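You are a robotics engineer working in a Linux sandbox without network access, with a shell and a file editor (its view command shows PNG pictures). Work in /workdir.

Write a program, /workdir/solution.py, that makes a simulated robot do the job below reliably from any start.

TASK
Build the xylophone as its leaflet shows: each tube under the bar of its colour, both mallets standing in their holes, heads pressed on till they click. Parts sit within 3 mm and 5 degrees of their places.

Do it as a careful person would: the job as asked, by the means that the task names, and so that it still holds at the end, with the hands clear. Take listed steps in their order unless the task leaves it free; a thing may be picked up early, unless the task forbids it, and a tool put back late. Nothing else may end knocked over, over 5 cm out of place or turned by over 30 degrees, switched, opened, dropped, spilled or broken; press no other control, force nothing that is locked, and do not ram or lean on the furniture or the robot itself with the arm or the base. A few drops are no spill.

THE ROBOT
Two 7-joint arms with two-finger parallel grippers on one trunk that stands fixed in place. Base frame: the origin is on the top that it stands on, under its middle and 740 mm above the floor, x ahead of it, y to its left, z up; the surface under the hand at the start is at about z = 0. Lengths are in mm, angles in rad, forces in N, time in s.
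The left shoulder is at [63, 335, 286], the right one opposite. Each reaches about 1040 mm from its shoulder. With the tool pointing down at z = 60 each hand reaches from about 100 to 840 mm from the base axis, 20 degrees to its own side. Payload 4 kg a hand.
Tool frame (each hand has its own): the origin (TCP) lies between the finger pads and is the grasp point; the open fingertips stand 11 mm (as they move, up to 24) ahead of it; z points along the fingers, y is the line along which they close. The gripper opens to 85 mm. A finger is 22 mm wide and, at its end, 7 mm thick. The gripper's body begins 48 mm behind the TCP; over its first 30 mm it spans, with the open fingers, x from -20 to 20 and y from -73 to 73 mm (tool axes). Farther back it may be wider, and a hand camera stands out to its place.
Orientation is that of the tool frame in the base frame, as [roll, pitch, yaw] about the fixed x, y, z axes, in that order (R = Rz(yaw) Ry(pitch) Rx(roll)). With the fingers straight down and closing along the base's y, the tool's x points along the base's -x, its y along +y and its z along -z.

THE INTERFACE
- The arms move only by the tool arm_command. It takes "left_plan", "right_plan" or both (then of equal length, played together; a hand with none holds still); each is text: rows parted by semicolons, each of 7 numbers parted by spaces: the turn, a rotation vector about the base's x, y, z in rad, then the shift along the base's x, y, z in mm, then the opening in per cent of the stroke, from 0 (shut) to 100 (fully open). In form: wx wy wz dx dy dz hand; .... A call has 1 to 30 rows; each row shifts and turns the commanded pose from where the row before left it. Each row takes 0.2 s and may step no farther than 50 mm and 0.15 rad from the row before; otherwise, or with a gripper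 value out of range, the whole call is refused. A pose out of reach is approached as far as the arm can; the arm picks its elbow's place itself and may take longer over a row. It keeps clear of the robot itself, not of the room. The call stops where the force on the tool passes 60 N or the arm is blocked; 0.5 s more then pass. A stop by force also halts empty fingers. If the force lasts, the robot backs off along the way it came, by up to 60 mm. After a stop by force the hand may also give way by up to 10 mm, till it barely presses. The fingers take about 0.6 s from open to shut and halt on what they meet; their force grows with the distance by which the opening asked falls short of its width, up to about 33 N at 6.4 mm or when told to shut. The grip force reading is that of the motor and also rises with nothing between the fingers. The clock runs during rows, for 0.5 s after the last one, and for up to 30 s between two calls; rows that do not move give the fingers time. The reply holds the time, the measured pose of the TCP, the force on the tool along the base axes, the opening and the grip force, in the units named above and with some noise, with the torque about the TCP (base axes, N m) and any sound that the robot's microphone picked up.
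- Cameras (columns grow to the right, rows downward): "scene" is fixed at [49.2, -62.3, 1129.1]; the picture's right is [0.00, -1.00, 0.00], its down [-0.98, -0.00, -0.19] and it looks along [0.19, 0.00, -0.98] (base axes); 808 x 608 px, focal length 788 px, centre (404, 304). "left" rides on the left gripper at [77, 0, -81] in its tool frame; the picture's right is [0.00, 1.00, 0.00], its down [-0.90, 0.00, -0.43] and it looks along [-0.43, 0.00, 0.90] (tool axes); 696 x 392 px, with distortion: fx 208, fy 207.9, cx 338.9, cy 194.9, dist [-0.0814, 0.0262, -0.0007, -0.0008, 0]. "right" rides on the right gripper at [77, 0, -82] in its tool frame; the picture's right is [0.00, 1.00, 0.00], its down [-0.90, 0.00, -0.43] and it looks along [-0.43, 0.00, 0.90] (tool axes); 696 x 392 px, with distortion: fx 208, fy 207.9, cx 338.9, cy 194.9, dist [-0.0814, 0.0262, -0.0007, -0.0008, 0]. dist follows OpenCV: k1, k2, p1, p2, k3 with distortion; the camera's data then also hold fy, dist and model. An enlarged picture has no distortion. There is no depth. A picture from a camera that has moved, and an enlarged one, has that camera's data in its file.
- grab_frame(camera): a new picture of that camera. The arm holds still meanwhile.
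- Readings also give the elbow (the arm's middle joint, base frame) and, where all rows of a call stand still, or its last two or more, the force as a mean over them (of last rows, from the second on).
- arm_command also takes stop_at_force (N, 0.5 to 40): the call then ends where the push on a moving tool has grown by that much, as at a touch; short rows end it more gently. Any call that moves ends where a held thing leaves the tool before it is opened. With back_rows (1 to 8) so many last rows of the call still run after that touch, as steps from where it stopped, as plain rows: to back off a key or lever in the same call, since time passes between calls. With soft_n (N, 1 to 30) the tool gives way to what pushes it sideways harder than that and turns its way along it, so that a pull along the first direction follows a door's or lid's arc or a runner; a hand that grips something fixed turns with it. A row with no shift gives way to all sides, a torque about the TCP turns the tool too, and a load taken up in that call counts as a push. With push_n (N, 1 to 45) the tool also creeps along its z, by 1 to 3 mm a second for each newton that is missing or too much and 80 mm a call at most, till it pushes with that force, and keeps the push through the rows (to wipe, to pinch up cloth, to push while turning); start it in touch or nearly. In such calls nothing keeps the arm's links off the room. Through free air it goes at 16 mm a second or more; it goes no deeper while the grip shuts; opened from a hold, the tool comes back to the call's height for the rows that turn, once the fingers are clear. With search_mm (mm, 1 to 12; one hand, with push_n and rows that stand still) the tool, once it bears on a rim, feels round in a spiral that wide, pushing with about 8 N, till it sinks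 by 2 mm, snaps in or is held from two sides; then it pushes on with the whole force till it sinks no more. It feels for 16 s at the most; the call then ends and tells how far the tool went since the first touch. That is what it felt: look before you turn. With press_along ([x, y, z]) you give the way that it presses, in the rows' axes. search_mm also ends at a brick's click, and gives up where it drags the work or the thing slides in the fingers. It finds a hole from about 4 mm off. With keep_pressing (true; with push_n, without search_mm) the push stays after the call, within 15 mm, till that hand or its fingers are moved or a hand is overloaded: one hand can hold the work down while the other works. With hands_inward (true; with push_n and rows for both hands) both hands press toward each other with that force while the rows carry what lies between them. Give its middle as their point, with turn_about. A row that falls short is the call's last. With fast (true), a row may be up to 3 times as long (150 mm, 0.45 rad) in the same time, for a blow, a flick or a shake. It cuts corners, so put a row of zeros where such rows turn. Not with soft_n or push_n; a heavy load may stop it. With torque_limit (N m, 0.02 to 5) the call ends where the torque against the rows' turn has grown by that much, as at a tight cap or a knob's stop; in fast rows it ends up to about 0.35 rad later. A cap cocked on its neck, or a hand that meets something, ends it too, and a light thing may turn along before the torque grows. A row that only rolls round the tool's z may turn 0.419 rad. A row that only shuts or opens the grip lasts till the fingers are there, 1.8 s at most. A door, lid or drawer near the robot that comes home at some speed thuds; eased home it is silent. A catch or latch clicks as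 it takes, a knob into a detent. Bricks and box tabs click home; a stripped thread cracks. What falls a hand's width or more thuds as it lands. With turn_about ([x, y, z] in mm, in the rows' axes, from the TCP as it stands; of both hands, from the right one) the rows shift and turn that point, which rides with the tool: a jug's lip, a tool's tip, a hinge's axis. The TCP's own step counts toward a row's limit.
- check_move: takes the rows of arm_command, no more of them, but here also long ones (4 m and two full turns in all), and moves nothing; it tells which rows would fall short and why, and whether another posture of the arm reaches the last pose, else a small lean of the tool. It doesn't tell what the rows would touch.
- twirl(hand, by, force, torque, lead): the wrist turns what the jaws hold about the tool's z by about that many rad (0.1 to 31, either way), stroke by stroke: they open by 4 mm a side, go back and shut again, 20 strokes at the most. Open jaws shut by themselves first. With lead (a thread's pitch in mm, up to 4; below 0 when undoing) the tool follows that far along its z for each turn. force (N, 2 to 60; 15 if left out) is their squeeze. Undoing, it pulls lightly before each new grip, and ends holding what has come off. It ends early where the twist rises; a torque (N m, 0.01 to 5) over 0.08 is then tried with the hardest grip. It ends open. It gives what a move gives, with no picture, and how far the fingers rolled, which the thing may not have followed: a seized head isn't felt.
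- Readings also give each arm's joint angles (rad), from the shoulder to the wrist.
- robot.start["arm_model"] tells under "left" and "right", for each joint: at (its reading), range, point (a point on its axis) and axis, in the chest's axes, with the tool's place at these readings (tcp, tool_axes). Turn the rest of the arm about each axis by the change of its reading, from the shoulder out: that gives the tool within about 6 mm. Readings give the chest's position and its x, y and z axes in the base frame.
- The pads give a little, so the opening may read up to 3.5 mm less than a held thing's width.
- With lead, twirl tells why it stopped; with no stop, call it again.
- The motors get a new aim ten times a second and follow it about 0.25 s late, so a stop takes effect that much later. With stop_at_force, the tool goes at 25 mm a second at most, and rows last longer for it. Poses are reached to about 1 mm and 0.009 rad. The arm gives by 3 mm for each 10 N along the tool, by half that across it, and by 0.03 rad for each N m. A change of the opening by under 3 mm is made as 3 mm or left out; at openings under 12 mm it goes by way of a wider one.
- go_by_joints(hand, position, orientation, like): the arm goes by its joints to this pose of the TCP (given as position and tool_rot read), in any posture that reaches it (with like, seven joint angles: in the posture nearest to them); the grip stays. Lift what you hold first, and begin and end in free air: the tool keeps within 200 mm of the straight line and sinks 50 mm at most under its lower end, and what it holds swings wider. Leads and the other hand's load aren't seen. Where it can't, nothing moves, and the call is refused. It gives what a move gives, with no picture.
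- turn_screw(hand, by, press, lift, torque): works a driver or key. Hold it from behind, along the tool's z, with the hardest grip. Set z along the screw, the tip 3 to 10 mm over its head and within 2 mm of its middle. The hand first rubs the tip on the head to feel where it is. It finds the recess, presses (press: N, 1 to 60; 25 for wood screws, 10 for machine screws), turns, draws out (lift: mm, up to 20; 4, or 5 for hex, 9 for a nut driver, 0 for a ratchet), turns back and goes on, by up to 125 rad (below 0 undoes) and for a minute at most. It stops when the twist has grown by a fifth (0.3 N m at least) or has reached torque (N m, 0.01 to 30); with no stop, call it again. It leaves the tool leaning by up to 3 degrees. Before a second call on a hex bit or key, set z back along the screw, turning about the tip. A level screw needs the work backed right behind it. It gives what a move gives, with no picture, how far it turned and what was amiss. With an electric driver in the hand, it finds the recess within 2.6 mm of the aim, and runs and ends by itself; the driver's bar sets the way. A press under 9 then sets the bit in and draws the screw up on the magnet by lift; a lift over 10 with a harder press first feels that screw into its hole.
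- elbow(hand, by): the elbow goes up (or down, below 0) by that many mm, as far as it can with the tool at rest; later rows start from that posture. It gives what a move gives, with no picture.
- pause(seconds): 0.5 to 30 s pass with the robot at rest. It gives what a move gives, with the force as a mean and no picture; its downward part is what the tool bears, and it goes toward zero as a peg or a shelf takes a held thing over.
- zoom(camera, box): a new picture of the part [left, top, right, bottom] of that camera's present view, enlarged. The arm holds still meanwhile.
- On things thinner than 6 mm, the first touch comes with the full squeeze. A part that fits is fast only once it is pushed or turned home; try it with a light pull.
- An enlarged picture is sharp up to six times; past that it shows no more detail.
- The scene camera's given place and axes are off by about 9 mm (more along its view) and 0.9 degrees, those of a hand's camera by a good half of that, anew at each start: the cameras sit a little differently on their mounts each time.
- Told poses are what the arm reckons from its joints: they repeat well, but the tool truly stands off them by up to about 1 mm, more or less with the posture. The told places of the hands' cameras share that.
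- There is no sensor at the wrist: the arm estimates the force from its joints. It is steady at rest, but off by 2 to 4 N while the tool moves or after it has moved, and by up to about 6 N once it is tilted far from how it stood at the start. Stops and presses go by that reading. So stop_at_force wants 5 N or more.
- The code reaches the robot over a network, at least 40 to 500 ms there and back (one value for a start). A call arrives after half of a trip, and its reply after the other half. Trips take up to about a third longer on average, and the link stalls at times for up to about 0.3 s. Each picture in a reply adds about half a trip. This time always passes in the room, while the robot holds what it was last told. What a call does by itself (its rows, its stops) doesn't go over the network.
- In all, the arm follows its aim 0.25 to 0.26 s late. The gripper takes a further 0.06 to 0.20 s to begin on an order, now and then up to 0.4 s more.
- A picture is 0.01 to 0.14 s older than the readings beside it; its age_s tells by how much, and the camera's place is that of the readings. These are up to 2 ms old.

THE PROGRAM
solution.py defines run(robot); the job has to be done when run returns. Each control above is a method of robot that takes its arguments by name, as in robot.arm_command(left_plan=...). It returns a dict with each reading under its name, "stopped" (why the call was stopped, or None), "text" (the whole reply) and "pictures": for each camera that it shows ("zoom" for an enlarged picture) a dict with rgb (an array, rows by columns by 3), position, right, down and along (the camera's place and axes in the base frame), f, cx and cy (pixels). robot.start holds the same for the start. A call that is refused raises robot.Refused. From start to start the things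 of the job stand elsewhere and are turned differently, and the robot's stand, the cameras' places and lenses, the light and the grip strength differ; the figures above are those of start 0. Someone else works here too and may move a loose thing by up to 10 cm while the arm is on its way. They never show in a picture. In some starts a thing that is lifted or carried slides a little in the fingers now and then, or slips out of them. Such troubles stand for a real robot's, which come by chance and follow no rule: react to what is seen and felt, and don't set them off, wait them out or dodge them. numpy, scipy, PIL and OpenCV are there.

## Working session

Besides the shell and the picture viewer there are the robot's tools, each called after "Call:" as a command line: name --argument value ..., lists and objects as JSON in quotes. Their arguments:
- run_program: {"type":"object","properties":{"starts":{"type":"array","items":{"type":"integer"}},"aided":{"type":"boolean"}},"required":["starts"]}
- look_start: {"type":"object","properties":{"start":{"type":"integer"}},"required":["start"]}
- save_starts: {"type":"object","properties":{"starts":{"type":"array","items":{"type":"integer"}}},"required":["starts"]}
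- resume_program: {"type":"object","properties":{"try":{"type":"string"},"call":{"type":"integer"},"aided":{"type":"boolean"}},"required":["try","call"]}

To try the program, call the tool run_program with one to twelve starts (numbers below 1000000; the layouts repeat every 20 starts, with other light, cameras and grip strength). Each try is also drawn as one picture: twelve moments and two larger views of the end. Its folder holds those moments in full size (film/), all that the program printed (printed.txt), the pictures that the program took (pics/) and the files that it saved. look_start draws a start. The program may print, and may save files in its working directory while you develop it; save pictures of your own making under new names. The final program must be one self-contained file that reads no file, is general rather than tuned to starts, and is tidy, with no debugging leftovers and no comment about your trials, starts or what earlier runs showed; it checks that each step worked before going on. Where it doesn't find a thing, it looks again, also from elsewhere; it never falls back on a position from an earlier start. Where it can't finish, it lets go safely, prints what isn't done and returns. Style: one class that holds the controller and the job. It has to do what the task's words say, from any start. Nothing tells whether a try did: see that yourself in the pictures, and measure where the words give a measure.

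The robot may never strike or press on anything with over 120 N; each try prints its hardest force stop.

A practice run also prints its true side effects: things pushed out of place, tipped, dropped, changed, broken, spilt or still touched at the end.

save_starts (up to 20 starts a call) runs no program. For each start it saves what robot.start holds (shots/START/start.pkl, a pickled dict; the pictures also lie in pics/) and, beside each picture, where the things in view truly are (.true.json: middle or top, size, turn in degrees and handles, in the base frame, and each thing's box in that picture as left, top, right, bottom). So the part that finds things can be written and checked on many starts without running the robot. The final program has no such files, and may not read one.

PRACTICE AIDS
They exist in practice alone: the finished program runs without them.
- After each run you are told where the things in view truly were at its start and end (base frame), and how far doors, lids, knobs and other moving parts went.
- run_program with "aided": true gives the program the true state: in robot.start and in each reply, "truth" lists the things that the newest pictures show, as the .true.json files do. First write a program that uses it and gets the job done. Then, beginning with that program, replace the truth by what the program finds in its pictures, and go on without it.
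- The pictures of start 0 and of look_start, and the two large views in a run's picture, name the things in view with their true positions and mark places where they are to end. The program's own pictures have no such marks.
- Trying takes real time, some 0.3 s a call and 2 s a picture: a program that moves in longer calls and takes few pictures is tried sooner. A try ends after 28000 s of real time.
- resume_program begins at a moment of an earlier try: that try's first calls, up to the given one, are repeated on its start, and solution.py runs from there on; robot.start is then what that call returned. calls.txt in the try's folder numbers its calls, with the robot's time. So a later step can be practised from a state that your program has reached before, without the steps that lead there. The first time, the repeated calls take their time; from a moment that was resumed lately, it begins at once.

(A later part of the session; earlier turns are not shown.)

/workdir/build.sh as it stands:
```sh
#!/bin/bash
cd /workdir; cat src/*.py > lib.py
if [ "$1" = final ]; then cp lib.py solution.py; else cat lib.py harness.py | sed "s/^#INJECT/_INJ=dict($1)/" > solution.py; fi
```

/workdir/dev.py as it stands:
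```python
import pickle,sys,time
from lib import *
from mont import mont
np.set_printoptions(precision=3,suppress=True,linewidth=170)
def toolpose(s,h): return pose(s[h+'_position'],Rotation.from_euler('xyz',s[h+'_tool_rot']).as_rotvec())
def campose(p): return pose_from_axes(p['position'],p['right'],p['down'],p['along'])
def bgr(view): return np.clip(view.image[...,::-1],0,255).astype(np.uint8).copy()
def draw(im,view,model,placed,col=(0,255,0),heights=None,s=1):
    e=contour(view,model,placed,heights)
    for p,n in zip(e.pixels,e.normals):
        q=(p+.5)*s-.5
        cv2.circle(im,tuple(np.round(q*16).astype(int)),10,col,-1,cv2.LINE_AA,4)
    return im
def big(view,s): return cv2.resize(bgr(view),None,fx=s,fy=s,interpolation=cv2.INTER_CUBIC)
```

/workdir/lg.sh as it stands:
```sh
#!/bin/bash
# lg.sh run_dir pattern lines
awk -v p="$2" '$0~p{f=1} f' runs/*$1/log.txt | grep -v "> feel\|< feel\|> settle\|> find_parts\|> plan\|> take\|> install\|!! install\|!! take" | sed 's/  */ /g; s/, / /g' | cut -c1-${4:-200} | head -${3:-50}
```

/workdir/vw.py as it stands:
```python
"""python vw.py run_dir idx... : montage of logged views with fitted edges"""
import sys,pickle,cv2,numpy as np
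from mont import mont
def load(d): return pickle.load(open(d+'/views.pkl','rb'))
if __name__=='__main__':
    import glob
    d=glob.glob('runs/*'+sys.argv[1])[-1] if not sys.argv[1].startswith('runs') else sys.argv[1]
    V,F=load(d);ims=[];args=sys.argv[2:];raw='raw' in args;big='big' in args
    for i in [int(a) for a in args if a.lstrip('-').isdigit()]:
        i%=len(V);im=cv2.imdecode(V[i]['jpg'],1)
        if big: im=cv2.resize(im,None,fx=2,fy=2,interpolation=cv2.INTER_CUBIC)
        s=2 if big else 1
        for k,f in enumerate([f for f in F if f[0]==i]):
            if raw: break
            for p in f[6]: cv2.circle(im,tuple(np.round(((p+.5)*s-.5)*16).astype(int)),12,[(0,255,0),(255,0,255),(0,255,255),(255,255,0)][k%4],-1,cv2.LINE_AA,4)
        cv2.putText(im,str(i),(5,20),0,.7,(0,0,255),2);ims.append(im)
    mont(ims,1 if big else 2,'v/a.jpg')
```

```bash
cd /workdir && awk '$1>605 && $1<660' runs/023_start249/log.txt | sed 's/  */ /g; s/, / /g' | cut -c1-210 | head -70
```

```text
 605.8 #409 arm r 2 [418.5 -220.7 218.3] F [-1.5 0.7 -0.3] gap 24.8 E592 q 0.3 0.8 -0.1 1.3 0.2 1.8 0.1 
 606.8 > let_go 37.00
 606.8 #410 arm r 1 [418.6 -220.6 218.2] F [-1.4 0.6 -0.3] gap 36.8 E592 q 0.3 0.8 -0.1 1.3 0.2 1.8 0.1 
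 607.8 #411 arm r 4 [418.4 -220.4 242.5] F [-0.9 0.7 -1.4] gap 36.8 E600 q 0.3 0.7 -0.1 1.2 0.2 1.9 0.1 
 609.1 #412 arm r 4 [418.6 -220.6 312.8] F [-0.9 1.6 0.3] gap 36.8 E614 q 0.3 0.7 -0.1 1.1 0.1 2.1 0.1 
 610.5 TRUE mallet head [410.0 -225.0 199.0] -15.0 1
 610.5 fit follow_frame frame view103 at [ 379.1 -109.1 -0.2] d [-0. 0. 0.] [ 0.5 0.4 -0.2] agree 0.86 0.07
 610.5 > sits first head [view103]
 610.5 fit sits head view103 at [ 411.5 -223.1 188.1] d [-0.011 0.011 -0. ] [1.5 1.5 0.6] agree 0.88 1.00
 610.5 < sits True
 610.5 > choose [second head]
 610.5 > plan second head
 610.5 < plan {hand=right take={tool=<333.5 -332.7 32.7|0 11> width=25.00 gap=45.00 room=0.00 cost=0.05} leave={tool=<349.1 -223.5 220.2|14 12> goal=<346.1 -224.2 187.5|0 57> drop=0 cost=0.50} cost=0.85}
 610.5 < choose second head
 610.5 > take second head
 610.5 > plan second head
 610.5 < plan {hand=right take={tool=<333.5 -332.7 32.7|0 11> width=25.00 gap=45.00 room=0.00 cost=0.05} leave={tool=<349.1 -223.5 220.2|14 12> goal=<346.1 -224.2 187.5|0 57> drop=0 cost=0.50} cost=0.85}
 610.5 > travel <333.5 -332.7 152.7|0 11>
 610.5 #415 arm r 4 [392.9 -253.7 263.4] F [-0.1 2.5 0.2] gap 85.2 E650 q 0.3 0.5 -0.1 1.4 0.1 1.7 0.1 
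 614.4 #416 arm r 4 [356.4 -302.0 210.9] F [-0.9 1.4 0.6] gap 85.2 E682 q 0.1 0.3 -0.0 1.8 0.1 1.3 0.0 
 615.8 #417 arm r 4 [333.2 -332.6 153.3] F [-1.1 1.4 0.1] gap 85.2 E688 q 0.0 0.3 0.0 2.1 -0.0 1.0 0.0 
 617.2 > find_parts [view104]
 617.2 < find_parts [second head]
 617.2 #419 arm r 6 [335.4 -331.6 61.9] F [-0.7 0.1 0.8] gap 45.2 E651 q 0.0 0.5 0.0 2.2 -0.0 0.6 0.0 
 619.1 TRUE mallet head [315.0 -286.0 12.0] 103.0 0
 619.1 fit confirm head view105 at [ 333.6 -331.9 -0.1] d [-0. -0. 0.] [ 1. -0.2 -0.1] agree -0.00 1.00
 619.1 > let_go 45.00
 619.1 #421 arm r 1 [335.5 -331.6 62.1] F [-0.6 0.1 0.8] gap 45.2 E651 q 0.0 0.5 0.0 2.2 -0.0 0.6 0.0 
 620.1 #422 arm r 4 [336.2 -332.0 87.2] F [-0.5 0.9 -0.6] gap 45.2 E663 q 0.0 0.5 0.0 2.2 -0.0 0.7 0.0 
 621.5 #423 arm r 4 [336.2 -332.0 157.5] F [-0.8 1.1 -1.5] gap 45.2 E687 q 0.0 0.3 0.0 2.1 -0.0 1.0 0.0 
 622.9 !! take RuntimeError('the second head is not where it was')
 622.9 > look_for second head
 622.9 #424 arm r 1 [336.2 -332.0 157.4] F [-0.8 1.1 -1.4] gap 85.2 E687 q 0.0 0.3 0.0 2.1 -0.0 1.0 0.0 
 623.9 > travel <363.7 -336.3 248.3|0 0>
 623.9 #426 arm r 6 [363.4 -336.6 248.9] F [-0.3 1.1 0.2] gap 85.2 E706 q 0.0 0.1 0.0 2.0 -0.0 1.1 0.0 
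 626.0 TRUE mallet head [312.0 -277.0 12.0] 107.0 0
 626.0 > travel <323.9 -301.4 248.3|113 0>
 626.0 #429 arm r 19 [323.6 -301.2 248.2] F [0.0 -0.5 0.1] gap 85.2 E706 q 0.1 -0.0 -0.0 2.1 -0.0 1.1 1.9 
 630.6 > travel <315.4 -358.0 248.3|-115 0>
 630.6 #432 arm r 30 [314.4 -356.4 248.0] F [-0.1 1.6 0.9] gap 85.2 E706 q -0.2 -0.0 -0.0 2.1 -0.0 1.1 -1.8 
 637.4 #433 arm r 3 [314.2 -358.0 248.2] F [-0.8 1.0 0.9] gap 85.2 E706 q -0.2 -0.1 -0.0 2.1 -0.0 1.1 -1.9 
 638.6 > sits second head [view106]
 638.6 fit sits head view106 at [ 346.6 -224. 186.7] d [-0.002 0.004 -0. ] [ 0.5 0.3 -0.8] agree 0.11 0.82
 638.6 < sits False
 638.6 > sits second head [view107]
 638.6 fit sits head view107 at [ 344.8 -224.1 188.8] d [-0.001 -0.009 0. ] [-1.2 0.1 1.3] agree 0.14 1.00
 638.6 < sits False
 638.6 > sits second head [view108]
 638.6 fit sits head view108 at [ 346.1 -224.2 187.5] d [0. 0. 0.] [0. 0. 0.] agree 0.00 0.00
 638.6 < sits False
 638.6 > sits second head [view106,view107,view108]
 638.6 fit sits head view108 at [ 346.2 -224.1 186.6] d [-0.001 0.001 -0. ] [ 0.1 0.1 -0.9] agree 0.00 0.00
 638.6 < sits False
 638.6 > find_parts [view106,view107,view108]
 638.6 < find_parts [second head]
 638.6 > choose [second head]
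 638.6 > plan second head
 638.6 < plan {hand=right take={tool=<316.3 -284.8 29.5|-74 40> width=25.00 gap=45.00 room=0.00 cost=0.10} leave={tool=<355.4 -221.8 217.0|14 40> goal=<346.1 -224.2 187.5|0 57> drop=0 cost=0.50} cost=1.61}
 638.6 < choose second head
 638.6 > take second head
 638.6 > plan second head
 638.6 < plan {hand=right take={tool=<316.3 -284.8 29.5|-74 40> width=25.00 gap=45.00 room=0.00 cost=0.10} leave={tool=<355.4 -221.8 217.0|14 40> goal=<346.1 -224.2 187.5|0 57> drop=0 cost=0.50} cost=1.61}
 638.6 > travel <316.3 -284.8 149.5|-74 40>
 638.6 #436 arm r 6 [314.2 -335.1 212.9] F [-0.7 -1.0 1.9] gap 85.2 E705 q -0.2 0.1 0.0 2.2 -0.2 1.0 -1.5 
 643.0 #437 arm r 7 [314.6 -302.9 170.8] F [-1.2 -0.1 0.9] gap 85.2 E688 q -0.4 0.3 0.0 2.2 -0.5 1.0 -0.8 
 645.0 #438 arm r 6 [316.2 -284.6 149.9] F [-2.6 0.3 1.1] gap 85.2 E662 q -0.5 0.5 -0.1 2.2 -0.6 1.1 -0.5 
 646.8 > find_parts [view109]
 646.8 < find_parts [second head]
 646.8 #440 arm r 6 [315.0 -287.0 59.7] F [-1.4 1.0 0.0] gap 45.2 E602 q -0.5 0.7 -0.1 2.2 -0.7 0.8 -0.3 
 648.8 fit confirm head view110 at [ 314.6 -277.9 -0.3] d [ 0. 0. -0.001] [ 1. -0.6 -0.3] agree 0.79 1.00
```

```bash
cd /workdir; cat runs/023_start249/calls.txt | tail -5
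```

```text
475 695.8 s arm_command
476 695.9 s zoom
477 696.5 s check_move
478 701.8 s arm_command
479 701.9 s grab_frame
```

```bash
cd /workdir && cp -r src old/src_023 && ./build.sh "bar=(1,.3),frame=(1,.15)" && python -c "import ast;ast.parse(open('solution.py').read())"
```

```text
(no output)
```

Call:
run_program --starts '[250,251,252,253,254,255,256,257]' --aided true

```text
start 250: the program ran to its end; ended at 636 s after 452 calls; force stops 0; side effects: none; picture: runs/024_start250/film.png
truly, at the start (base frame, mm): red resonator tube middle [551.0, -389.0, 37.0], turned -80.0 degrees; red-dot bar middle [398.0, 287.0, 6.0], turned -93.0 degrees; orange resonator tube middle [453.0, -203.0, 33.0], turned 138.0 degrees; orange-dot bar middle [363.0, 178.0, 6.0], turned -84.0 degrees; yellow resonator tube middle [476.0, -117.0, 29.0], turned 105.0 degrees; yellow-dot bar middle [195.0, 255.0, 6.0], turned -107.0 degrees; green resonator tube middle [381.0, -194.0, 24.0], turned 165.0 degrees; green-dot bar middle [397.0, 232.0, 6.0], turned -91.0 degrees; blue resonator tube middle [312.0, -186.0, 21.0], turned 81.0 degrees; blue-dot bar middle [474.0, 385.0, 6.0], turned 83.0 degrees; mallet stick middle [408.0, -326.0, 19.0], turned -90.0 degrees; mallet stick middle [408.0, -374.0, 19.0], turned -90.0 degrees; mallet head middle [200.0, -53.0, 12.0], turned -30.0 degrees; mallet head middle [551.0, -269.0, 12.0], turned 163.0 degrees; xylophone frame middle [378.0, -10.0, 57.0], turned -90.0 degrees; xylophone leaflet middle [632.0, -10.0, 133.0], turned -90.0 degrees
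truly, at the end (base frame, mm): red resonator tube middle [378.0, 96.0, 51.0], turned -18.0 degrees; red-dot bar middle [378.0, 95.0, 100.0], turned -89.0 degrees; orange resonator tube middle [379.0, 54.0, 55.0], turned 135.0 degrees; orange-dot bar middle [378.0, 54.0, 100.0], turned -90.0 degrees; yellow resonator tube middle [378.0, 11.0, 59.0], turned 60.0 degrees; yellow-dot bar middle [378.0, 11.0, 100.0], turned -90.0 degrees; green resonator tube middle [378.0, -31.0, 64.0], turned 165.0 degrees; green-dot bar middle [379.0, -30.0, 100.0], turned -90.0 degrees; blue resonator tube middle [379.0, -73.0, 67.0], turned 128.0 degrees; blue-dot bar middle [378.0, -72.0, 100.0], turned 90.0 degrees; mallet stick middle [346.0, -125.0, 116.0], turned 176.0 degrees; mallet stick middle [410.0, -125.0, 116.0], turned 60.0 degrees; mallet head middle [410.0, -125.0, 199.0], turned 15.0 degrees; mallet head middle [346.0, -125.0, 199.0], turned 58.0 degrees; brown pizza-style box right front ear middle [127.0, -601.0, 2.0], turned to -0.0 degrees (shut 90.0, open 0.0); brown pizza-style box right side middle [127.0, -703.0, 2.0], turned to 0.0 degrees (shut 90.0, open 0.0)
truly, parts that move: brown pizza-style box right front ear turns from 90 (shut) to 0 (open) degrees: -0 at the start, -0 to -0 on the way, -0 at the end; brown pizza-style box right side turns from 90 (shut) to 0 (open) degrees: 0 at the start, 0 to 0 on the way, 0 at the end; brown pizza-style box left front ear turns from 90 (shut) to 0 (open) degrees: -0 at the start, -0 to -0 on the way, -0 at the end; brown pizza-style box front wall turns from 90 (shut) to 0 (open) degrees: -0 at the start, -0 to -0 on the way, -0 at the end; brown pizza-style box wall top turns from 90 (shut) to 0 (open) degrees: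 -0 at the start, -0 to -0 on the way, -0 at the end; brown pizza-style box inner wall turns from 90 (shut) to 0 (open) degrees: -0 at the start, -0 to -0 on the way, -0 at the end
Setback: the frame is not where it was.
Setback: the blue bar is not where it was.
The xylophone is built.

start 251: the program ran to its end; ended at 657 s after 432 calls; force stops 0; side effects: none; picture: runs/024_start251/film.png
truly, at the start (base frame, mm): red resonator tube middle [416.0, -562.0, 37.0], turned 70.0 degrees; red-dot bar middle [433.0, -58.0, 6.0], turned -92.0 degrees; orange resonator tube middle [224.0, -474.0, 33.0], turned 17.0 degrees; orange-dot bar middle [331.0, -183.0, 6.0], turned -86.0 degrees; yellow resonator tube middle [145.0, -550.0, 29.0], turned 117.0 degrees; yellow-dot bar middle [295.0, 65.0, 6.0], turned -89.0 degrees; green resonator tube middle [244.0, -704.0, 24.0], turned 77.0 degrees; green-dot bar middle [342.0, -107.0, 6.0], turned -92.0 degrees; blue resonator tube middle [506.0, -722.0, 21.0], turned -171.0 degrees; blue-dot bar middle [354.0, 7.0, 6.0], turned -86.0 degrees; mallet stick middle [369.0, -669.0, 19.0], turned -89.0 degrees; mallet stick middle [370.0, -718.0, 19.0], turned -89.0 degrees; mallet head middle [294.0, -545.0, 12.0], turned 176.0 degrees; mallet head middle [343.0, -580.0, 12.0], turned 131.0 degrees; stick rest middle [370.0, -693.0, 10.0], turned -89.0 degrees; brown pizza-style box inner wall middle [195.0, -891.0, 2.0], turned to -0.0 degrees (shut 90.0, open 0.0)
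truly, at the end (base frame, mm): red resonator tube middle [328.0, -255.0, 51.0], turned 161.0 degrees; red-dot bar middle [329.0, -255.0, 100.0], turned -90.0 degrees; orange resonator tube middle [328.0, -297.0, 55.0], turned 93.0 degrees; orange-dot bar middle [329.0, -297.0, 100.0], turned -90.0 degrees; yellow resonator tube middle [328.0, -339.0, 59.0], turned 117.0 degrees; yellow-dot bar middle [329.0, -339.0, 100.0], turned -90.0 degrees; green resonator tube middle [328.0, -380.0, 64.0], turned 120.0 degrees; green-dot bar middle [329.0, -381.0, 100.0], turned -89.0 degrees; blue resonator tube middle [328.0, -423.0, 67.0], turned -143.0 degrees; blue-dot bar middle [329.0, -423.0, 100.0], turned -90.0 degrees; mallet stick middle [361.0, -474.0, 116.0], turned 48.0 degrees; mallet stick middle [297.0, -475.0, 116.0], turned 4.0 degrees; mallet head middle [361.0, -474.0, 199.0], turned -94.0 degrees; mallet head middle [297.0, -475.0, 199.0], turned -139.0 degrees
truly, parts that move: brown pizza-style box inner wall turns from 90 (shut) to 0 (open) degrees: -0 at the start, -0 to -0 on the way, -0 at the end; brown pizza-style box left front ear turns from 90 (shut) to 0 (open) degrees: -0 at the start, -0 to -0 on the way, -0 at the end
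Setback: the frame is not where it was.
Setback: the green bar slipped out.
The xylophone is built.

start 252: the program ran to its end; ended at 2709 s after 1225 calls; force stops 0; side effects: none; picture: runs/024_start252/film.png
truly, at the start (base frame, mm): red resonator tube middle [183.0, -208.0, 37.0], turned 95.0 degrees; red-dot bar middle [329.0, 197.0, 6.0], turned 95.0 degrees; orange resonator tube middle [229.0, -439.0, 33.0], turned -84.0 degrees; orange-dot bar middle [341.0, 66.0, 6.0], turned -95.0 degrees; yellow resonator tube middle [191.0, -303.0, 29.0], turned -40.0 degrees; yellow-dot bar middle [451.0, 319.0, 6.0], turned -79.0 degrees; green resonator tube middle [250.0, -254.0, 24.0], turned -134.0 degrees; green-dot bar middle [365.0, 133.0, 6.0], turned -92.0 degrees; blue resonator tube middle [488.0, -295.0, 21.0], turned -96.0 degrees; blue-dot bar middle [398.0, 249.0, 6.0], turned -89.0 degrees; mallet stick middle [432.0, -427.0, 19.0], turned -83.0 degrees; mallet stick middle [439.0, -476.0, 19.0], turned -83.0 degrees; mallet head middle [241.0, -136.0, 12.0], turned 157.0 degrees; mallet head middle [420.0, -337.0, 12.0], turned -137.0 degrees; xylophone leaflet middle [627.0, -86.0, 133.0], turned -89.0 degrees; xylophone frame middle [378.0, -110.0, 57.0], turned -90.0 degrees
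truly, at the end (base frame, mm): red resonator tube middle [378.0, -4.0, 51.0], turned 108.0 degrees; red-dot bar middle [329.0, 197.0, 6.0], turned 95.0 degrees; orange resonator tube middle [379.0, -46.0, 55.0], turned 5.0 degrees; orange-dot bar middle [341.0, 66.0, 6.0], turned -95.0 degrees; yellow resonator tube middle [378.0, -88.0, 59.0], turned -8.0 degrees; yellow-dot bar middle [451.0, 319.0, 6.0], turned -79.0 degrees; green resonator tube middle [379.0, -131.0, 64.0], turned -109.0 degrees; green-dot bar middle [380.0, 57.0, 26.0], turned -92.0 degrees; blue resonator tube middle [379.0, -173.0, 67.0], turned -67.0 degrees; blue-dot bar middle [377.0, -172.0, 100.0], turned -90.0 degrees; mallet stick middle [432.0, -427.0, 19.0], turned -83.0 degrees; mallet stick middle [439.0, -476.0, 19.0], turned -83.0 degrees; mallet head middle [241.0, -136.0, 12.0], turned 157.0 degrees; mallet head middle [420.0, -337.0, 12.0], turned -137.0 degrees; brown pizza-style box right front ear middle [127.0, -701.0, 2.0], turned to -0.0 degrees (shut 90.0, open 0.0); brown pizza-style box inner wall middle [245.0, -641.0, 2.0], turned to -0.0 degrees (shut 90.0, open 0.0)
truly, parts that move: brown pizza-style box right front ear turns from 90 (shut) to 0 (open) degrees: -0 at the start, -0 to -0 on the way, -0 at the end; brown pizza-style box inner wall turns from 90 (shut) to 0 (open) degrees: -0 at the start, -0 to -0 on the way, -0 at the end; brown pizza-style box left front ear turns from 90 (shut) to 0 (open) degrees: -0 at the start, -0 to -0 on the way, -0 at the end; brown pizza-style box wall top turns from 90 (shut) to 0 (open) degrees: -0 at the start, -0 to -0 on the way, -0 at the end; brown pizza-style box right side turns from 90 (shut) to 0 (open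) degrees: 0 at the start, 0 to 0 on the way, 0 at the end
Setback: the green bar slipped out.
Setback: the green bar is not where it was.
Setback: the green bar is not where it was.
Setback: the green bar is not in sight.
Setback: the green bar is not where it was.
Setback: the green bar is not where it was.
Setback: the green bar is not where it was.
Setback: the green bar is not where it was.
Setback: the green bar is not where it was.
Setback: the green bar is not where it was.
Not in place: green bar, yellow bar, orange bar, red bar, first stick, second stick, first head, second head.

start 253: the program ran to its end; ended at 732 s after 437 calls; force stops 0; side effects: none; picture: runs/024_start253/film.png
truly, at the start (base frame, mm): red resonator tube middle [434.0, -199.0, 37.0], turned -28.0 degrees; red-dot bar middle [419.0, 301.0, 6.0], turned -89.0 degrees; orange resonator tube middle [487.0, -93.0, 33.0], turned 131.0 degrees; orange-dot bar middle [200.0, 99.0, 6.0], turned -61.0 degrees; yellow resonator tube middle [169.0, -140.0, 29.0], turned 32.0 degrees; yellow-dot bar middle [364.0, 423.0, 6.0], turned -83.0 degrees; green resonator tube middle [230.0, -107.0, 24.0], turned 178.0 degrees; green-dot bar middle [290.0, 234.0, 6.0], turned -84.0 degrees; blue resonator tube middle [372.0, -325.0, 21.0], turned 12.0 degrees; blue-dot bar middle [371.0, 360.0, 6.0], turned -88.0 degrees; mallet stick middle [511.0, -331.0, 19.0], turned -88.0 degrees; mallet stick middle [512.0, -380.0, 19.0], turned -88.0 degrees; mallet head middle [278.0, -275.0, 12.0], turned 76.0 degrees; mallet head middle [341.0, -197.0, 12.0], turned 46.0 degrees; xylophone leaflet middle [630.0, 9.0, 133.0], turned -90.0 degrees; xylophone frame middle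 [378.0, -10.0, 57.0], turned -90.0 degrees
truly, at the end (base frame, mm): red resonator tube middle [379.0, 96.0, 51.0], turned 14.0 degrees; red-dot bar middle [378.0, 95.0, 100.0], turned -90.0 degrees; orange resonator tube middle [379.0, 54.0, 55.0], turned 45.0 degrees; orange-dot bar middle [378.0, 54.0, 100.0], turned -90.0 degrees; yellow resonator tube middle [378.0, 11.0, 59.0], turned -87.0 degrees; yellow-dot bar middle [379.0, 11.0, 100.0], turned -90.0 degrees; green resonator tube middle [378.0, -31.0, 64.0], turned 178.0 degrees; green-dot bar middle [378.0, -31.0, 100.0], turned -90.0 degrees; blue resonator tube middle [378.0, -73.0, 67.0], turned 45.0 degrees; blue-dot bar middle [378.0, -73.0, 100.0], turned -90.0 degrees; mallet stick middle [411.0, -125.0, 116.0], turned 58.0 degrees; mallet stick middle [345.0, -124.0, 116.0], turned 20.0 degrees; mallet head middle [346.0, -124.0, 199.0], turned 50.0 degrees; mallet head middle [411.0, -125.0, 199.0], turned 136.0 degrees; yellow plug middle [223.0, 624.0, 6.0], turned 148.0 degrees; brown pizza-style box right front ear middle [127.0, -601.0, 2.0], turned to -0.0 degrees (shut 90.0, open 0.0)
truly, parts that move: brown pizza-style box right front ear turns from 90 (shut) to 0 (open) degrees: -0 at the start, -0 to -0 on the way, -0 at the end; brown pizza-style box right side turns from 90 (shut) to 0 (open) degrees: 0 at the start, 0 to 0 on the way, 0 at the end; brown pizza-style box left front ear turns from 90 (shut) to 0 (open) degrees: -0 at the start, -0 to -0 on the way, -0 at the end; brown pizza-style box front wall turns from 90 (shut) to 0 (open) degrees: -0 at the start, -0 to -0 on the way, -0 at the end; brown pizza-style box wall top turns from 90 (shut) to 0 (open) degrees: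 -0 at the start, -0 to -0 on the way, -0 at the end; brown pizza-style box inner wall turns from 90 (shut) to 0 (open) degrees: -0 at the start, -0 to -0 on the way, -0 at the end
Setback: the frame is not where it was.
Setback: the blue bar slipped out.
The xylophone is built.

start 254: the program ran to its end; ended at 749 s after 491 calls; force stops 0; side effects: none; picture: runs/024_start254/film.png
truly, at the start (base frame, mm): red resonator tube middle [437.0, -755.0, 37.0], turned -68.0 degrees; red-dot bar middle [246.0, -169.0, 6.0], turned 89.0 degrees; orange resonator tube middle [369.0, -719.0, 33.0], turned 77.0 degrees; orange-dot bar middle [252.0, -277.0, 6.0], turned -94.0 degrees; yellow resonator tube middle [75.0, -511.0, 29.0], turned 173.0 degrees; yellow-dot bar middle [322.0, -44.0, 6.0], turned -90.0 degrees; green resonator tube middle [-4.0, -602.0, 24.0], turned 108.0 degrees; green-dot bar middle [269.0, -219.0, 6.0], turned -91.0 degrees; blue resonator tube middle [113.0, -561.0, 21.0], turned -95.0 degrees; blue-dot bar middle [135.0, -87.0, 6.0], turned 103.0 degrees; mallet stick middle [213.0, -752.0, 19.0], turned -119.0 degrees; mallet stick middle [190.0, -795.0, 19.0], turned -119.0 degrees; mallet head middle [333.0, -820.0, 12.0], turned -154.0 degrees; mallet head middle [311.0, -673.0, 12.0], turned 2.0 degrees; stick rest middle [201.0, -774.0, 10.0], turned -119.0 degrees; brown pizza-style box inner wall middle [95.0, -991.0, 2.0], turned to -0.0 degrees (shut 90.0, open 0.0)
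truly, at the end (base frame, mm): red resonator tube middle [229.0, -355.0, 51.0], turned 101.0 degrees; red-dot bar middle [229.0, -354.0, 100.0], turned 90.0 degrees; orange resonator tube middle [228.0, -397.0, 55.0], turned 108.0 degrees; orange-dot bar middle [229.0, -397.0, 100.0], turned -90.0 degrees; yellow resonator tube middle [229.0, -439.0, 59.0], turned -164.0 degrees; yellow-dot bar middle [229.0, -438.0, 100.0], turned -90.0 degrees; green-dot bar middle [229.0, -482.0, 100.0], turned -90.0 degrees; blue resonator tube middle [228.0, -523.0, 67.0], turned -126.0 degrees; blue-dot bar middle [229.0, -523.0, 100.0], turned 90.0 degrees; mallet stick middle [197.0, -575.0, 116.0], turned 33.0 degrees; mallet stick middle [261.0, -576.0, 116.0], turned 49.0 degrees; mallet head middle [261.0, -576.0, 199.0], turned -140.0 degrees; mallet head middle [197.0, -575.0, 199.0], turned 2.0 degrees; xylophone frame middle [228.0, -460.0, 57.0], turned -90.0 degrees; stick rest middle [202.0, -773.0, 10.0], turned -118.0 degrees
truly, parts that move: brown pizza-style box inner wall turns from 90 (shut) to 0 (open) degrees: -0 at the start, -0 to -0 on the way, -0 at the end; brown pizza-style box left front ear turns from 90 (shut) to 0 (open) degrees: -0 at the start, -0 to -0 on the way, -0 at the end
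Setback: the yellow tube is not where it was.
Setback: the frame is not where it was.
Setback: the green bar is not where it was.
The xylophone is built.

start 255: the program ran to its end; ended at 643 s after 429 calls; force stops 0; side effects: none; picture: runs/024_start255/film.png
truly, at the start (base frame, mm): red resonator tube middle [485.0, -371.0, 37.0], turned -52.0 degrees; red-dot bar middle [349.0, 242.0, 6.0], turned -88.0 degrees; orange resonator tube middle [151.0, -329.0, 33.0], turned -93.0 degrees; orange-dot bar middle [349.0, 119.0, 6.0], turned -87.0 degrees; yellow resonator tube middle [328.0, -314.0, 29.0], turned -97.0 degrees; yellow-dot bar middle [331.0, 376.0, 6.0], turned 95.0 degrees; green resonator tube middle [212.0, -112.0, 24.0], turned 151.0 degrees; green-dot bar middle [277.0, 185.0, 6.0], turned -83.0 degrees; blue resonator tube middle [395.0, -270.0, 21.0], turned 176.0 degrees; blue-dot bar middle [323.0, 300.0, 6.0], turned -85.0 degrees; mallet stick middle [357.0, -376.0, 19.0], turned -86.0 degrees; mallet stick middle [361.0, -424.0, 19.0], turned -86.0 degrees; mallet head middle [233.0, -406.0, 12.0], turned -89.0 degrees; mallet head middle [132.0, -174.0, 12.0], turned 37.0 degrees; xylophone leaflet middle [562.0, -60.0, 133.0], turned -91.0 degrees; xylophone frame middle [328.0, -60.0, 57.0], turned -90.0 degrees
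truly, at the end (base frame, mm): red resonator tube middle [328.0, 45.0, 51.0], turned 5.0 degrees; red-dot bar middle [329.0, 45.0, 100.0], turned -90.0 degrees; orange resonator tube middle [328.0, 3.0, 55.0], turned -5.0 degrees; orange-dot bar middle [329.0, 3.0, 100.0], turned -90.0 degrees; yellow resonator tube middle [328.0, -39.0, 59.0], turned 130.0 degrees; yellow-dot bar middle [329.0, -39.0, 100.0], turned 90.0 degrees; green resonator tube middle [328.0, -81.0, 64.0], turned 120.0 degrees; green-dot bar middle [329.0, -80.0, 100.0], turned -90.0 degrees; blue resonator tube middle [328.0, -123.0, 67.0], turned -155.0 degrees; blue-dot bar middle [329.0, -123.0, 100.0], turned -90.0 degrees; mallet stick middle [296.0, -175.0, 116.0], turned 180.0 degrees; mallet stick middle [361.0, -175.0, 116.0], turned 139.0 degrees; mallet head middle [296.0, -175.0, 199.0], turned -13.0 degrees; mallet head middle [361.0, -175.0, 199.0], turned -68.0 degrees; brown pizza-style box front wall middle [195.0, -650.0, 2.0], turned to -0.0 degrees (shut 90.0, open 0.0); brown pizza-style box wall top middle [195.0, -620.0, 2.0], turned to -0.0 degrees (shut 90.0, open 0.0)
truly, parts that move: brown pizza-style box front wall turns from 90 (shut) to 0 (open) degrees: -0 at the start, -0 to -0 on the way, -0 at the end; brown pizza-style box wall top turns from 90 (shut) to 0 (open) degrees: -0 at the start, -0 to -0 on the way, -0 at the end; brown pizza-style box left front ear turns from 90 (shut) to 0 (open) degrees: -0 at the start, -0 to -0 on the way, -0 at the end; brown pizza-style box inner wall turns from 90 (shut) to 0 (open) degrees: -0 at the start, -0 to -0 on the way, -0 at the end
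Setback: the frame is not where it was.
The xylophone is built.

start 256: the program ran to its end; ended at 1117 s after 610 calls; force stops 0; side effects: none; picture: runs/024_start256/film.png
truly, at the start (base frame, mm): red resonator tube middle [197.0, -358.0, 37.0], turned 76.0 degrees; red-dot bar middle [425.0, -67.0, 6.0], turned -92.0 degrees; orange resonator tube middle [491.0, -586.0, 33.0], turned 61.0 degrees; orange-dot bar middle [376.0, -168.0, 6.0], turned -94.0 degrees; yellow resonator tube middle [487.0, -400.0, 29.0], turned 156.0 degrees; yellow-dot bar middle [488.0, 63.0, 6.0], turned -82.0 degrees; green resonator tube middle [157.0, -706.0, 24.0], turned -9.0 degrees; green-dot bar middle [398.0, -117.0, 6.0], turned -91.0 degrees; blue resonator tube middle [198.0, -559.0, 21.0], turned 158.0 degrees; blue-dot bar middle [294.0, 11.0, 6.0], turned -73.0 degrees; mallet stick middle [400.0, -672.0, 19.0], turned -93.0 degrees; mallet stick middle [397.0, -720.0, 19.0], turned -93.0 degrees; mallet head middle [402.0, -552.0, 12.0], turned 178.0 degrees; mallet head middle [266.0, -411.0, 12.0], turned -9.0 degrees; xylophone frame middle [378.0, -360.0, 57.0], turned -90.0 degrees; xylophone leaflet middle [632.0, -360.0, 133.0], turned -90.0 degrees
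truly, at the end (base frame, mm): red resonator tube middle [378.0, -255.0, 51.0], turned -147.0 degrees; red-dot bar middle [378.0, -255.0, 100.0], turned 90.0 degrees; orange resonator tube middle [378.0, -297.0, 55.0], turned 91.0 degrees; orange-dot bar middle [378.0, -297.0, 100.0], turned 90.0 degrees; yellow resonator tube middle [377.0, -340.0, 59.0], turned 106.0 degrees; yellow-dot bar middle [379.0, -338.0, 100.0], turned -90.0 degrees; green resonator tube middle [378.0, -381.0, 64.0], turned 8.0 degrees; green-dot bar middle [378.0, -381.0, 100.0], turned -90.0 degrees; blue resonator tube middle [378.0, -423.0, 67.0], turned -155.0 degrees; blue-dot bar middle [378.0, -423.0, 100.0], turned -89.0 degrees; mallet stick middle [411.0, -476.0, 116.0], turned 130.0 degrees; mallet stick middle [346.0, -475.0, 116.0], turned 3.0 degrees; mallet head middle [411.0, -476.0, 199.0], turned -107.0 degrees; mallet head middle [346.0, -475.0, 200.0], turned 80.0 degrees
truly, parts that move: brown pizza-style box inner wall turns from 90 (shut) to 0 (open) degrees: -0 at the start, -0 to -0 on the way, -0 at the end; brown pizza-style box wall top turns from 90 (shut) to 0 (open) degrees: -0 at the start, -0 to -0 on the way, -0 at the end; brown pizza-style box left front ear turns from 90 (shut) to 0 (open) degrees: -0 at the start, -0 to -0 on the way, -0 at the end
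Setback: the yellow tube is not where it was.
Setback: the blue bar slipped out.
Setback: the frame is not where it was.
The xylophone is built.

start 257: the program ran to its end; ended at 789 s after 483 calls; force stops 0; side effects: none; picture: runs/024_start257/film.png
truly, at the start (base frame, mm): red resonator tube middle [505.0, -246.0, 37.0], turned 76.0 degrees; red-dot bar middle [446.0, 293.0, 6.0], turned -94.0 degrees; orange resonator tube middle [489.0, 40.0, 33.0], turned 148.0 degrees; orange-dot bar middle [221.0, 162.0, 6.0], turned -87.0 degrees; yellow resonator tube middle [231.0, 6.0, 29.0], turned 109.0 degrees; yellow-dot bar middle [309.0, 435.0, 6.0], turned -94.0 degrees; green resonator tube middle [118.0, -220.0, 24.0], turned 98.0 degrees; green-dot bar middle [388.0, 227.0, 6.0], turned -95.0 degrees; blue resonator tube middle [373.0, -223.0, 21.0], turned -46.0 degrees; blue-dot bar middle [368.0, 370.0, 6.0], turned -98.0 degrees; mallet stick middle [405.0, -306.0, 19.0], turned -87.0 degrees; mallet stick middle [407.0, -354.0, 19.0], turned -88.0 degrees; mallet head middle [495.0, -79.0, 12.0], turned 43.0 degrees; mallet head middle [498.0, -152.0, 12.0], turned -118.0 degrees; xylophone frame middle [378.0, -10.0, 57.0], turned -90.0 degrees; stick rest middle [406.0, -330.0, 10.0], turned -88.0 degrees
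truly, at the end (base frame, mm): red resonator tube middle [378.0, 95.0, 51.0], turned 121.0 degrees; red-dot bar middle [378.0, 94.0, 100.0], turned -90.0 degrees; orange resonator tube middle [378.0, 53.0, 55.0], turned 178.0 degrees; orange-dot bar middle [378.0, 52.0, 100.0], turned -90.0 degrees; yellow resonator tube middle [378.0, 11.0, 59.0], turned 107.0 degrees; yellow-dot bar middle [378.0, 11.0, 100.0], turned -90.0 degrees; green resonator tube middle [379.0, -30.0, 64.0], turned 71.0 degrees; green-dot bar middle [378.0, -31.0, 100.0], turned -91.0 degrees; blue resonator tube middle [378.0, -73.0, 67.0], turned -15.0 degrees; blue-dot bar middle [378.0, -73.0, 100.0], turned -90.0 degrees; mallet stick middle [410.0, -125.0, 116.0], turned 86.0 degrees; mallet stick middle [347.0, -125.0, 116.0], turned 155.0 degrees; mallet head middle [410.0, -124.0, 199.0], turned 118.0 degrees; mallet head middle [347.0, -125.0, 199.0], turned -104.0 degrees; brown pizza-style box right front ear middle [127.0, -601.0, 2.0], turned to -0.0 degrees (shut 90.0, open 0.0); brown pizza-style box right side middle [127.0, -703.0, 2.0], turned to 0.0 degrees (shut 90.0, open 0.0)
truly, parts that move: brown pizza-style box right front ear turns from 90 (shut) to 0 (open) degrees: -0 at the start, -0 to -0 on the way, -0 at the end; brown pizza-style box right side turns from 90 (shut) to 0 (open) degrees: 0 at the start, 0 to 0 on the way, 0 at the end; brown pizza-style box left front ear turns from 90 (shut) to 0 (open) degrees: -0 at the start, -0 to -0 on the way, -0 at the end; brown pizza-style box front wall turns from 90 (shut) to 0 (open) degrees: -0 at the start, -0 to -0 on the way, -0 at the end; brown pizza-style box wall top turns from 90 (shut) to 0 (open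) degrees: -0 at the start, -0 to -0 on the way, -0 at the end; brown pizza-style box inner wall turns from 90 (shut) to 0 (open) degrees: -0 at the start, -0 to -0 on the way, -0 at the end
Setback: the blue bar slipped out.
Setback: the frame is not where it was.
Setback: there is no grip on the blue bar.
The xylophone is built.
```

```bash
cd /workdir && grep -c leant runs/024_*/log.txt; ./lg.sh 024_start252 "INJECT drop" 400 190 | grep -v "^ *[0-9.]* #\|> travel\|sits\|fit sits" | head -70
```

```text
runs/024_start250/log.txt:0
runs/024_start251/log.txt:0
runs/024_start252/log.txt:0
runs/024_start253/log.txt:0
runs/024_start254/log.txt:0
runs/024_start255/log.txt:0
runs/024_start256/log.txt:0
runs/024_start257/log.txt:0
 363.5 INJECT drop green bar row 4
 367.5 !! travel RuntimeError('the green bar slipped out')
 367.5 !! insert RuntimeError('the green bar slipped out')
 367.5 > look_for green bar
 372.6 TRUE green-dot bar [380.0 57.0 26.0] -92.0 90
 387.5 < find_parts [red bar,second head,orange bar]
 387.5 > find_fallen green bar [view54,view55,view56] [370.9 0.2 0. ]
 409.3 < find_parts [red bar,yellow bar,orange bar]
 409.3 > find_fallen green bar [view57,view58,view59] [507.926 25.175 0. ]
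 430.9 < find_parts [second head,red bar,orange bar]
 430.9 > find_fallen green bar [view60,view61,view62] [187.926 25.175 0. ]
 456.2 < find_parts [first stick,first head,second stick]
 456.2 > find_fallen green bar [view63,view64,view65] [ 507.926 -244.825 0. ]
 483.7 < find_parts [second head,first head]
 483.7 > find_fallen green bar [view66,view67,view68] [ 187.926 -244.825 0. ]
 510.6 < find_parts [yellow bar,red bar,orange bar]
 510.6 > find_fallen green bar [view69,view70,view71] [507.926 290.175 0. ]
 517.2 TRUE yellow patch lead [243.0 430.0 3.0] None None
 532.1 < find_parts [red bar,yellow bar,orange bar]
 532.1 > find_fallen green bar [view72,view73,view74] [187.926 290.175 0. ]
 575.6 < find_parts [second stick,first head,first stick]
 575.6 > find_fallen green bar [view75,view76,view77] [ 507.926 -509.825 0. ]
 604.5 TRUE brown pizza-style box wall top [245.0 -670.0 2.0] None None
 618.5 < find_parts [first stick,first head,second head]
 618.5 > find_fallen green bar [view78,view79,view80] [ 187.926 -509.825 0. ]
 618.5 > choose [green bar,yellow bar,orange bar,red bar]
 618.5 < plan {hand=right take={tool=<57.3 -639.6 35.4|89 45> width=12.00 gap=32.00 room=0.00 cost=2.21} leave={tool=<256.8 -571.0 35.0|-45 45> goal=<245.0 -582.7 9.9|0 57> drop=0 cost=1.78}
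 618.5 < choose green bar
 618.5 < plan {hand=right take={tool=<57.3 -639.6 35.4|89 45> width=12.00 gap=32.00 room=0.00 cost=2.21} leave={tool=<256.8 -571.0 35.0|-45 45> goal=<245.0 -582.7 9.9|0 57> drop=0 cost=1.78}
 664.2 TRUE brown pizza-style box right side [127.0 -803.0 2.0] None None
 664.2 < find_parts []
 664.2 fit confirm bar view81 at [ 32.6 -639.9 18.7] d [ 0.001 -0. 0.011] [ 0.4 -0.5 -0. ] agree 0.15 0.87
 664.2 > look_for green bar
 694.5 < find_parts [red bar,second head,first head,orange bar]
 694.5 > find_fallen green bar [view82,view83,view84] [370.9 0.2 0. ]
 718.4 < find_parts [yellow bar,red bar]
 718.4 > find_fallen green bar [view85,view86,view87] [507.926 25.175 0. ]
 742.9 < find_parts [red bar,second head,first head,orange bar]
 742.9 > find_fallen green bar [view88,view89,view90] [187.926 25.175 0. ]
 765.4 < find_parts [first head,second head]
 765.4 > find_fallen green bar [view91,view92,view93] [ 507.926 -244.825 0. ]
 787.8 < find_parts [first head,second head]
 787.8 > find_fallen green bar [view94,view95,view96] [ 187.926 -244.825 0. ]
 820.9 < find_parts [yellow bar,red bar]
 820.9 > find_fallen green bar [view97,view98,view99] [507.926 290.175 0. ]
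 844.7 < find_parts [red bar,yellow bar]
```

```bash
cd /workdir && python vw.py 024_start252 54 55 56 57 58 59 raw; cat t39.py; cat rv.py; cat t23.py
```

```text
from rv import *
import lib
np.set_printoptions(precision=2,suppress=True,linewidth=200)
n=sys.argv[1];V,F=load(n);j=snap(n,float(sys.argv[2]));p=j.arg[0];p.pose=None;vs=[view(V,int(i)) for i in sys.argv[3:]]
def show(m,p): return '%s yaw %.0f pitch %.0f tilt %.0f'%(middle_of(m,p).round(0),np.degrees(np.arctan2(p[1,0],p[0,0]))-90,np.degrees(np.arcsin(p[2,0])),np.degrees(np.arccos(p[2,2].clip(-1,1))))
_r=lib.rods
def rods(v,pts,l):
    r=_r(v,pts,l);print('cloud',(v>1.5).sum(),(v>.5).sum(),[(x[:3,3].round(),x[:3,0].round(2)) for x in r]);return r
lib.rods=rods
_s=lib.support
def support(views,model,placed,heights):
    r=_s(views,model,placed,heights)
    if r[0]>.3: print(show(model,placed),np.array(r))
    return r
lib.support=support
j.find_fallen(p,vs,p.last_seen);print(p.pose is not None and show(p.model,p.pose))
from dev import *
import glob,types
def run_dir(n): return sorted(glob.glob('runs/*'+n))[-1]
def load(n): return pickle.load(open(run_dir(n)+'/views.pkl','rb'))
def view(V,i):
    v=V[i];p=v['pic'];L=v['lens']
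    if 'tool' not in v:
        v['tool']=pose_from_axes(p['position'],p['right'],p['down'],p['along'])@inverse(L.mount);L=v['lens']=Record(**{**vars(L),'mount':L.mount@L.correction})
    r=make_view(dict(p,rgb=cv2.imdecode(v['jpg'],1)[...,::-1]),L,v['tool'],v['gap']);r.index=i;return r
def model_of(kind,colour):
    return FRAME if kind=='frame' else [p.model for s in kit() for p in s if p.model.kind==kind and p.model.colour==colour][0]
def snap(n,clock):
    S=[pickle.loads(s) for s in pickle.load(open(run_dir(n)+'/snaps.pkl','rb'))]
    s=min(S[::-1],key=lambda s:abs(s["clock"]-clock));j=XylophoneBuilder.__new__(XylophoneBuilder);vars(j).update(s);return j
# offline: find_fallen on every look_for of the given runs
from rv import *
import re,lib
def show(m,p): return '%s yaw %.0f pitch %.0f tilt %.0f'%(middle_of(m,p).round(0),np.degrees(np.arctan2(p[1,0],p[0,0]))-90,np.degrees(np.arcsin(p[2,0])),np.degrees(np.arccos(p[2,2].clip(-1,1))))
_t=lib.tumbles;LAST=[]
def tt(*a):
    LAST[:]=sorted(_t(*a),key=lambda x:-x[0]);return LAST
lib.tumbles=tt
for n in sys.argv[1:]:
    V,F=load(n);L=open(run_dir(n)+'/log.txt').read().split('\n');true={};start=None
    for k,l in enumerate(L):
        m=re.search(r'TRUE (\w+)-dot bar (.*)',l)
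        if m: true[m[1]]=m[2]
        if '> look_for ' in l: start=float(l.split()[0]);first=True
        m=re.search(r'> find_fallen (\w+ \w+) \[(.*?)\]',l)
        if m:
            j=snap(n,start);p=[q for q in j.parts if q.name==m[1]][0];vs=[view(V,int(i)) for i in re.findall(r'\d+',m[2])]
            spot=np.mean([on_level(v,np.array(v.image.shape[1::-1])/2.,0) for v in vs],axis=0)
            if first: spot=p.last_seen
            first=False;p.pose=None;j.find_parts(vs);flat=p.pose is not None;t0=time.time();p.pose=None
            j.find_fallen(p,vs,spot)
            print(n[-3:],m[1],vs[0].index,spot[:2].round(),'flat' if flat else '','|',p.pose is not None and show(p.model,p.pose),[round(x[0],2) for x in LAST[:4]],'TRUE',true.get(m[1].split()[0]),'%.0fs'%(time.time()-t0),flush=True)
```

View /workdir/v/a.jpg

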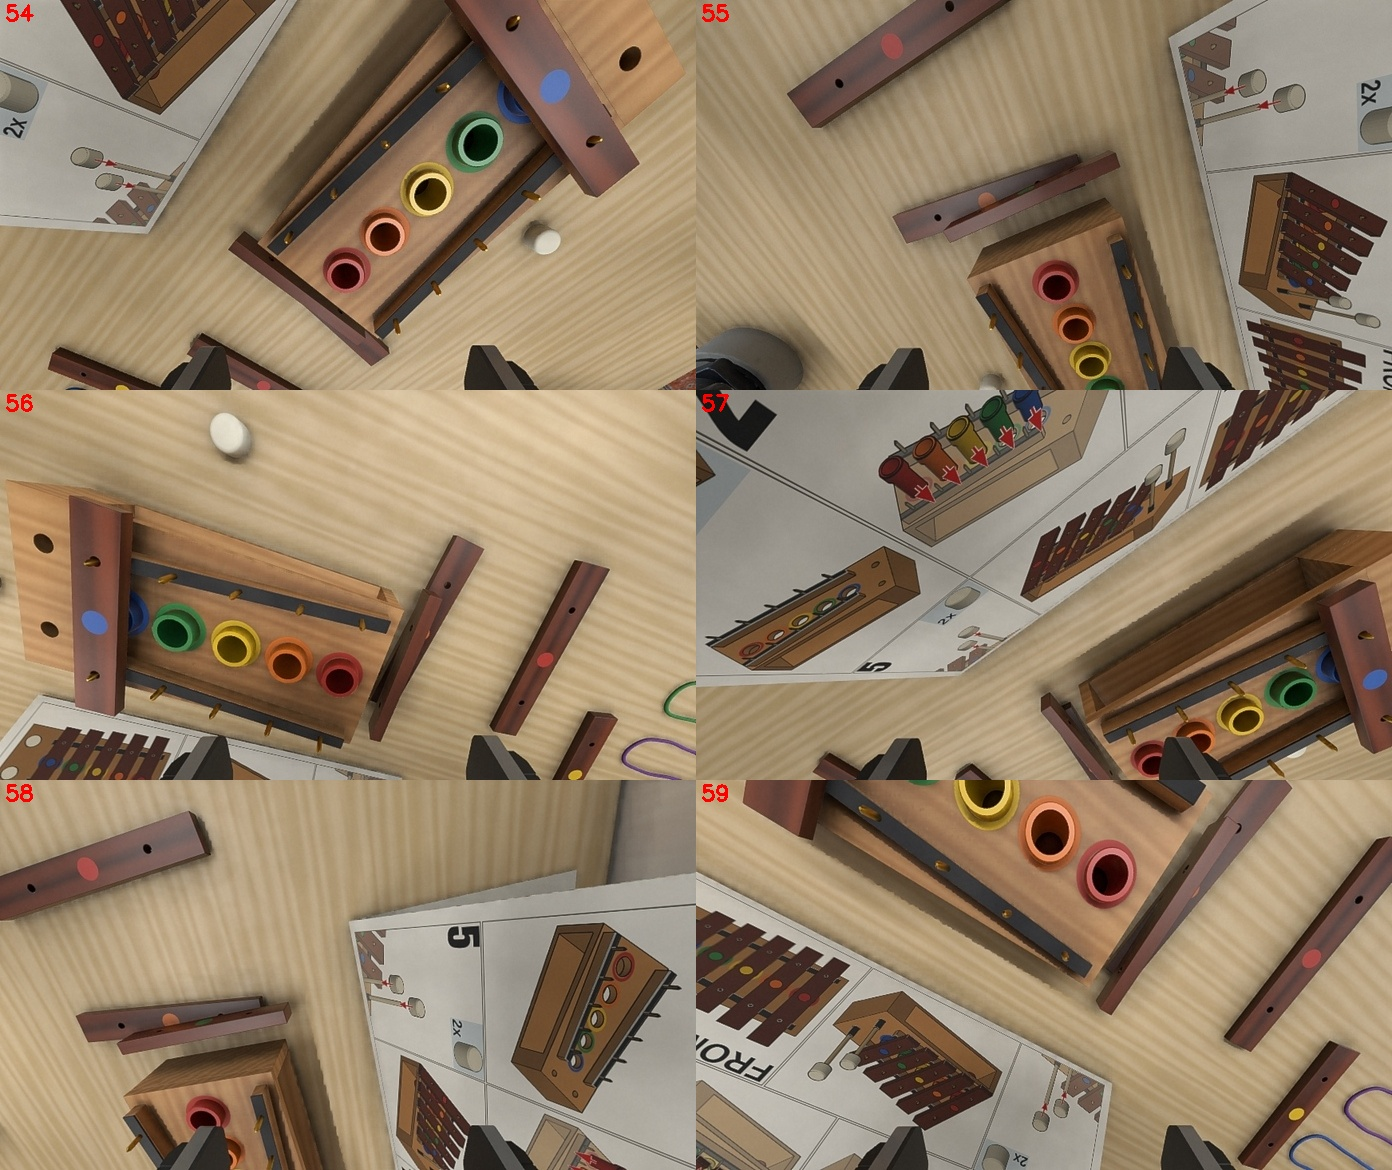

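```bash
cd /workdir && python t39.py 024_start252 367.5 54 55 56; python t39.py 024_start252 367.5 57 58 59;  python t39.py 024_start252 367.5 54 55 56 57 58 59
```

```text
cloud 123 1277 []
False
cloud 74 1531 []
False
cloud 273 1062 [(array([380.,  55.,  38.]), array([ 1., -0., -0.])), (array([385.,  58.,  34.]), array([-0.98, -0.04,  0.18]))]
[380.  62.  25.] yaw -91 pitch -7 tilt 126 [0.63 1.  ]
[374.  60.  16.] yaw -91 pitch -9 tilt 171 [0.57 0.99]
[376.  58.  22.] yaw -91 pitch -9 tilt 129 [0.54 1.  ]
[379.  58.  33.] yaw -91 pitch -7 tilt 90 [0.58 1.  ]
[380.  62.  27.] yaw -90 pitch -6 tilt 55 [0.33 1.  ]
[380.  62.  27.] yaw 90 pitch 6 tilt 55 [0.31 1.  ]
[379.  58.  33.] yaw 89 pitch 7 tilt 90 [0.58 1.  ]
[376.  58.  22.] yaw 89 pitch 9 tilt 130 [0.54 1.  ]
[374.  60.  16.] yaw 89 pitch 9 tilt 171 [0.56 0.99]
[380.  62.  25.] yaw 89 pitch 7 tilt 126 [0.63 1.  ]
[379.  58.  33.] yaw -91 pitch -7 tilt 90
```

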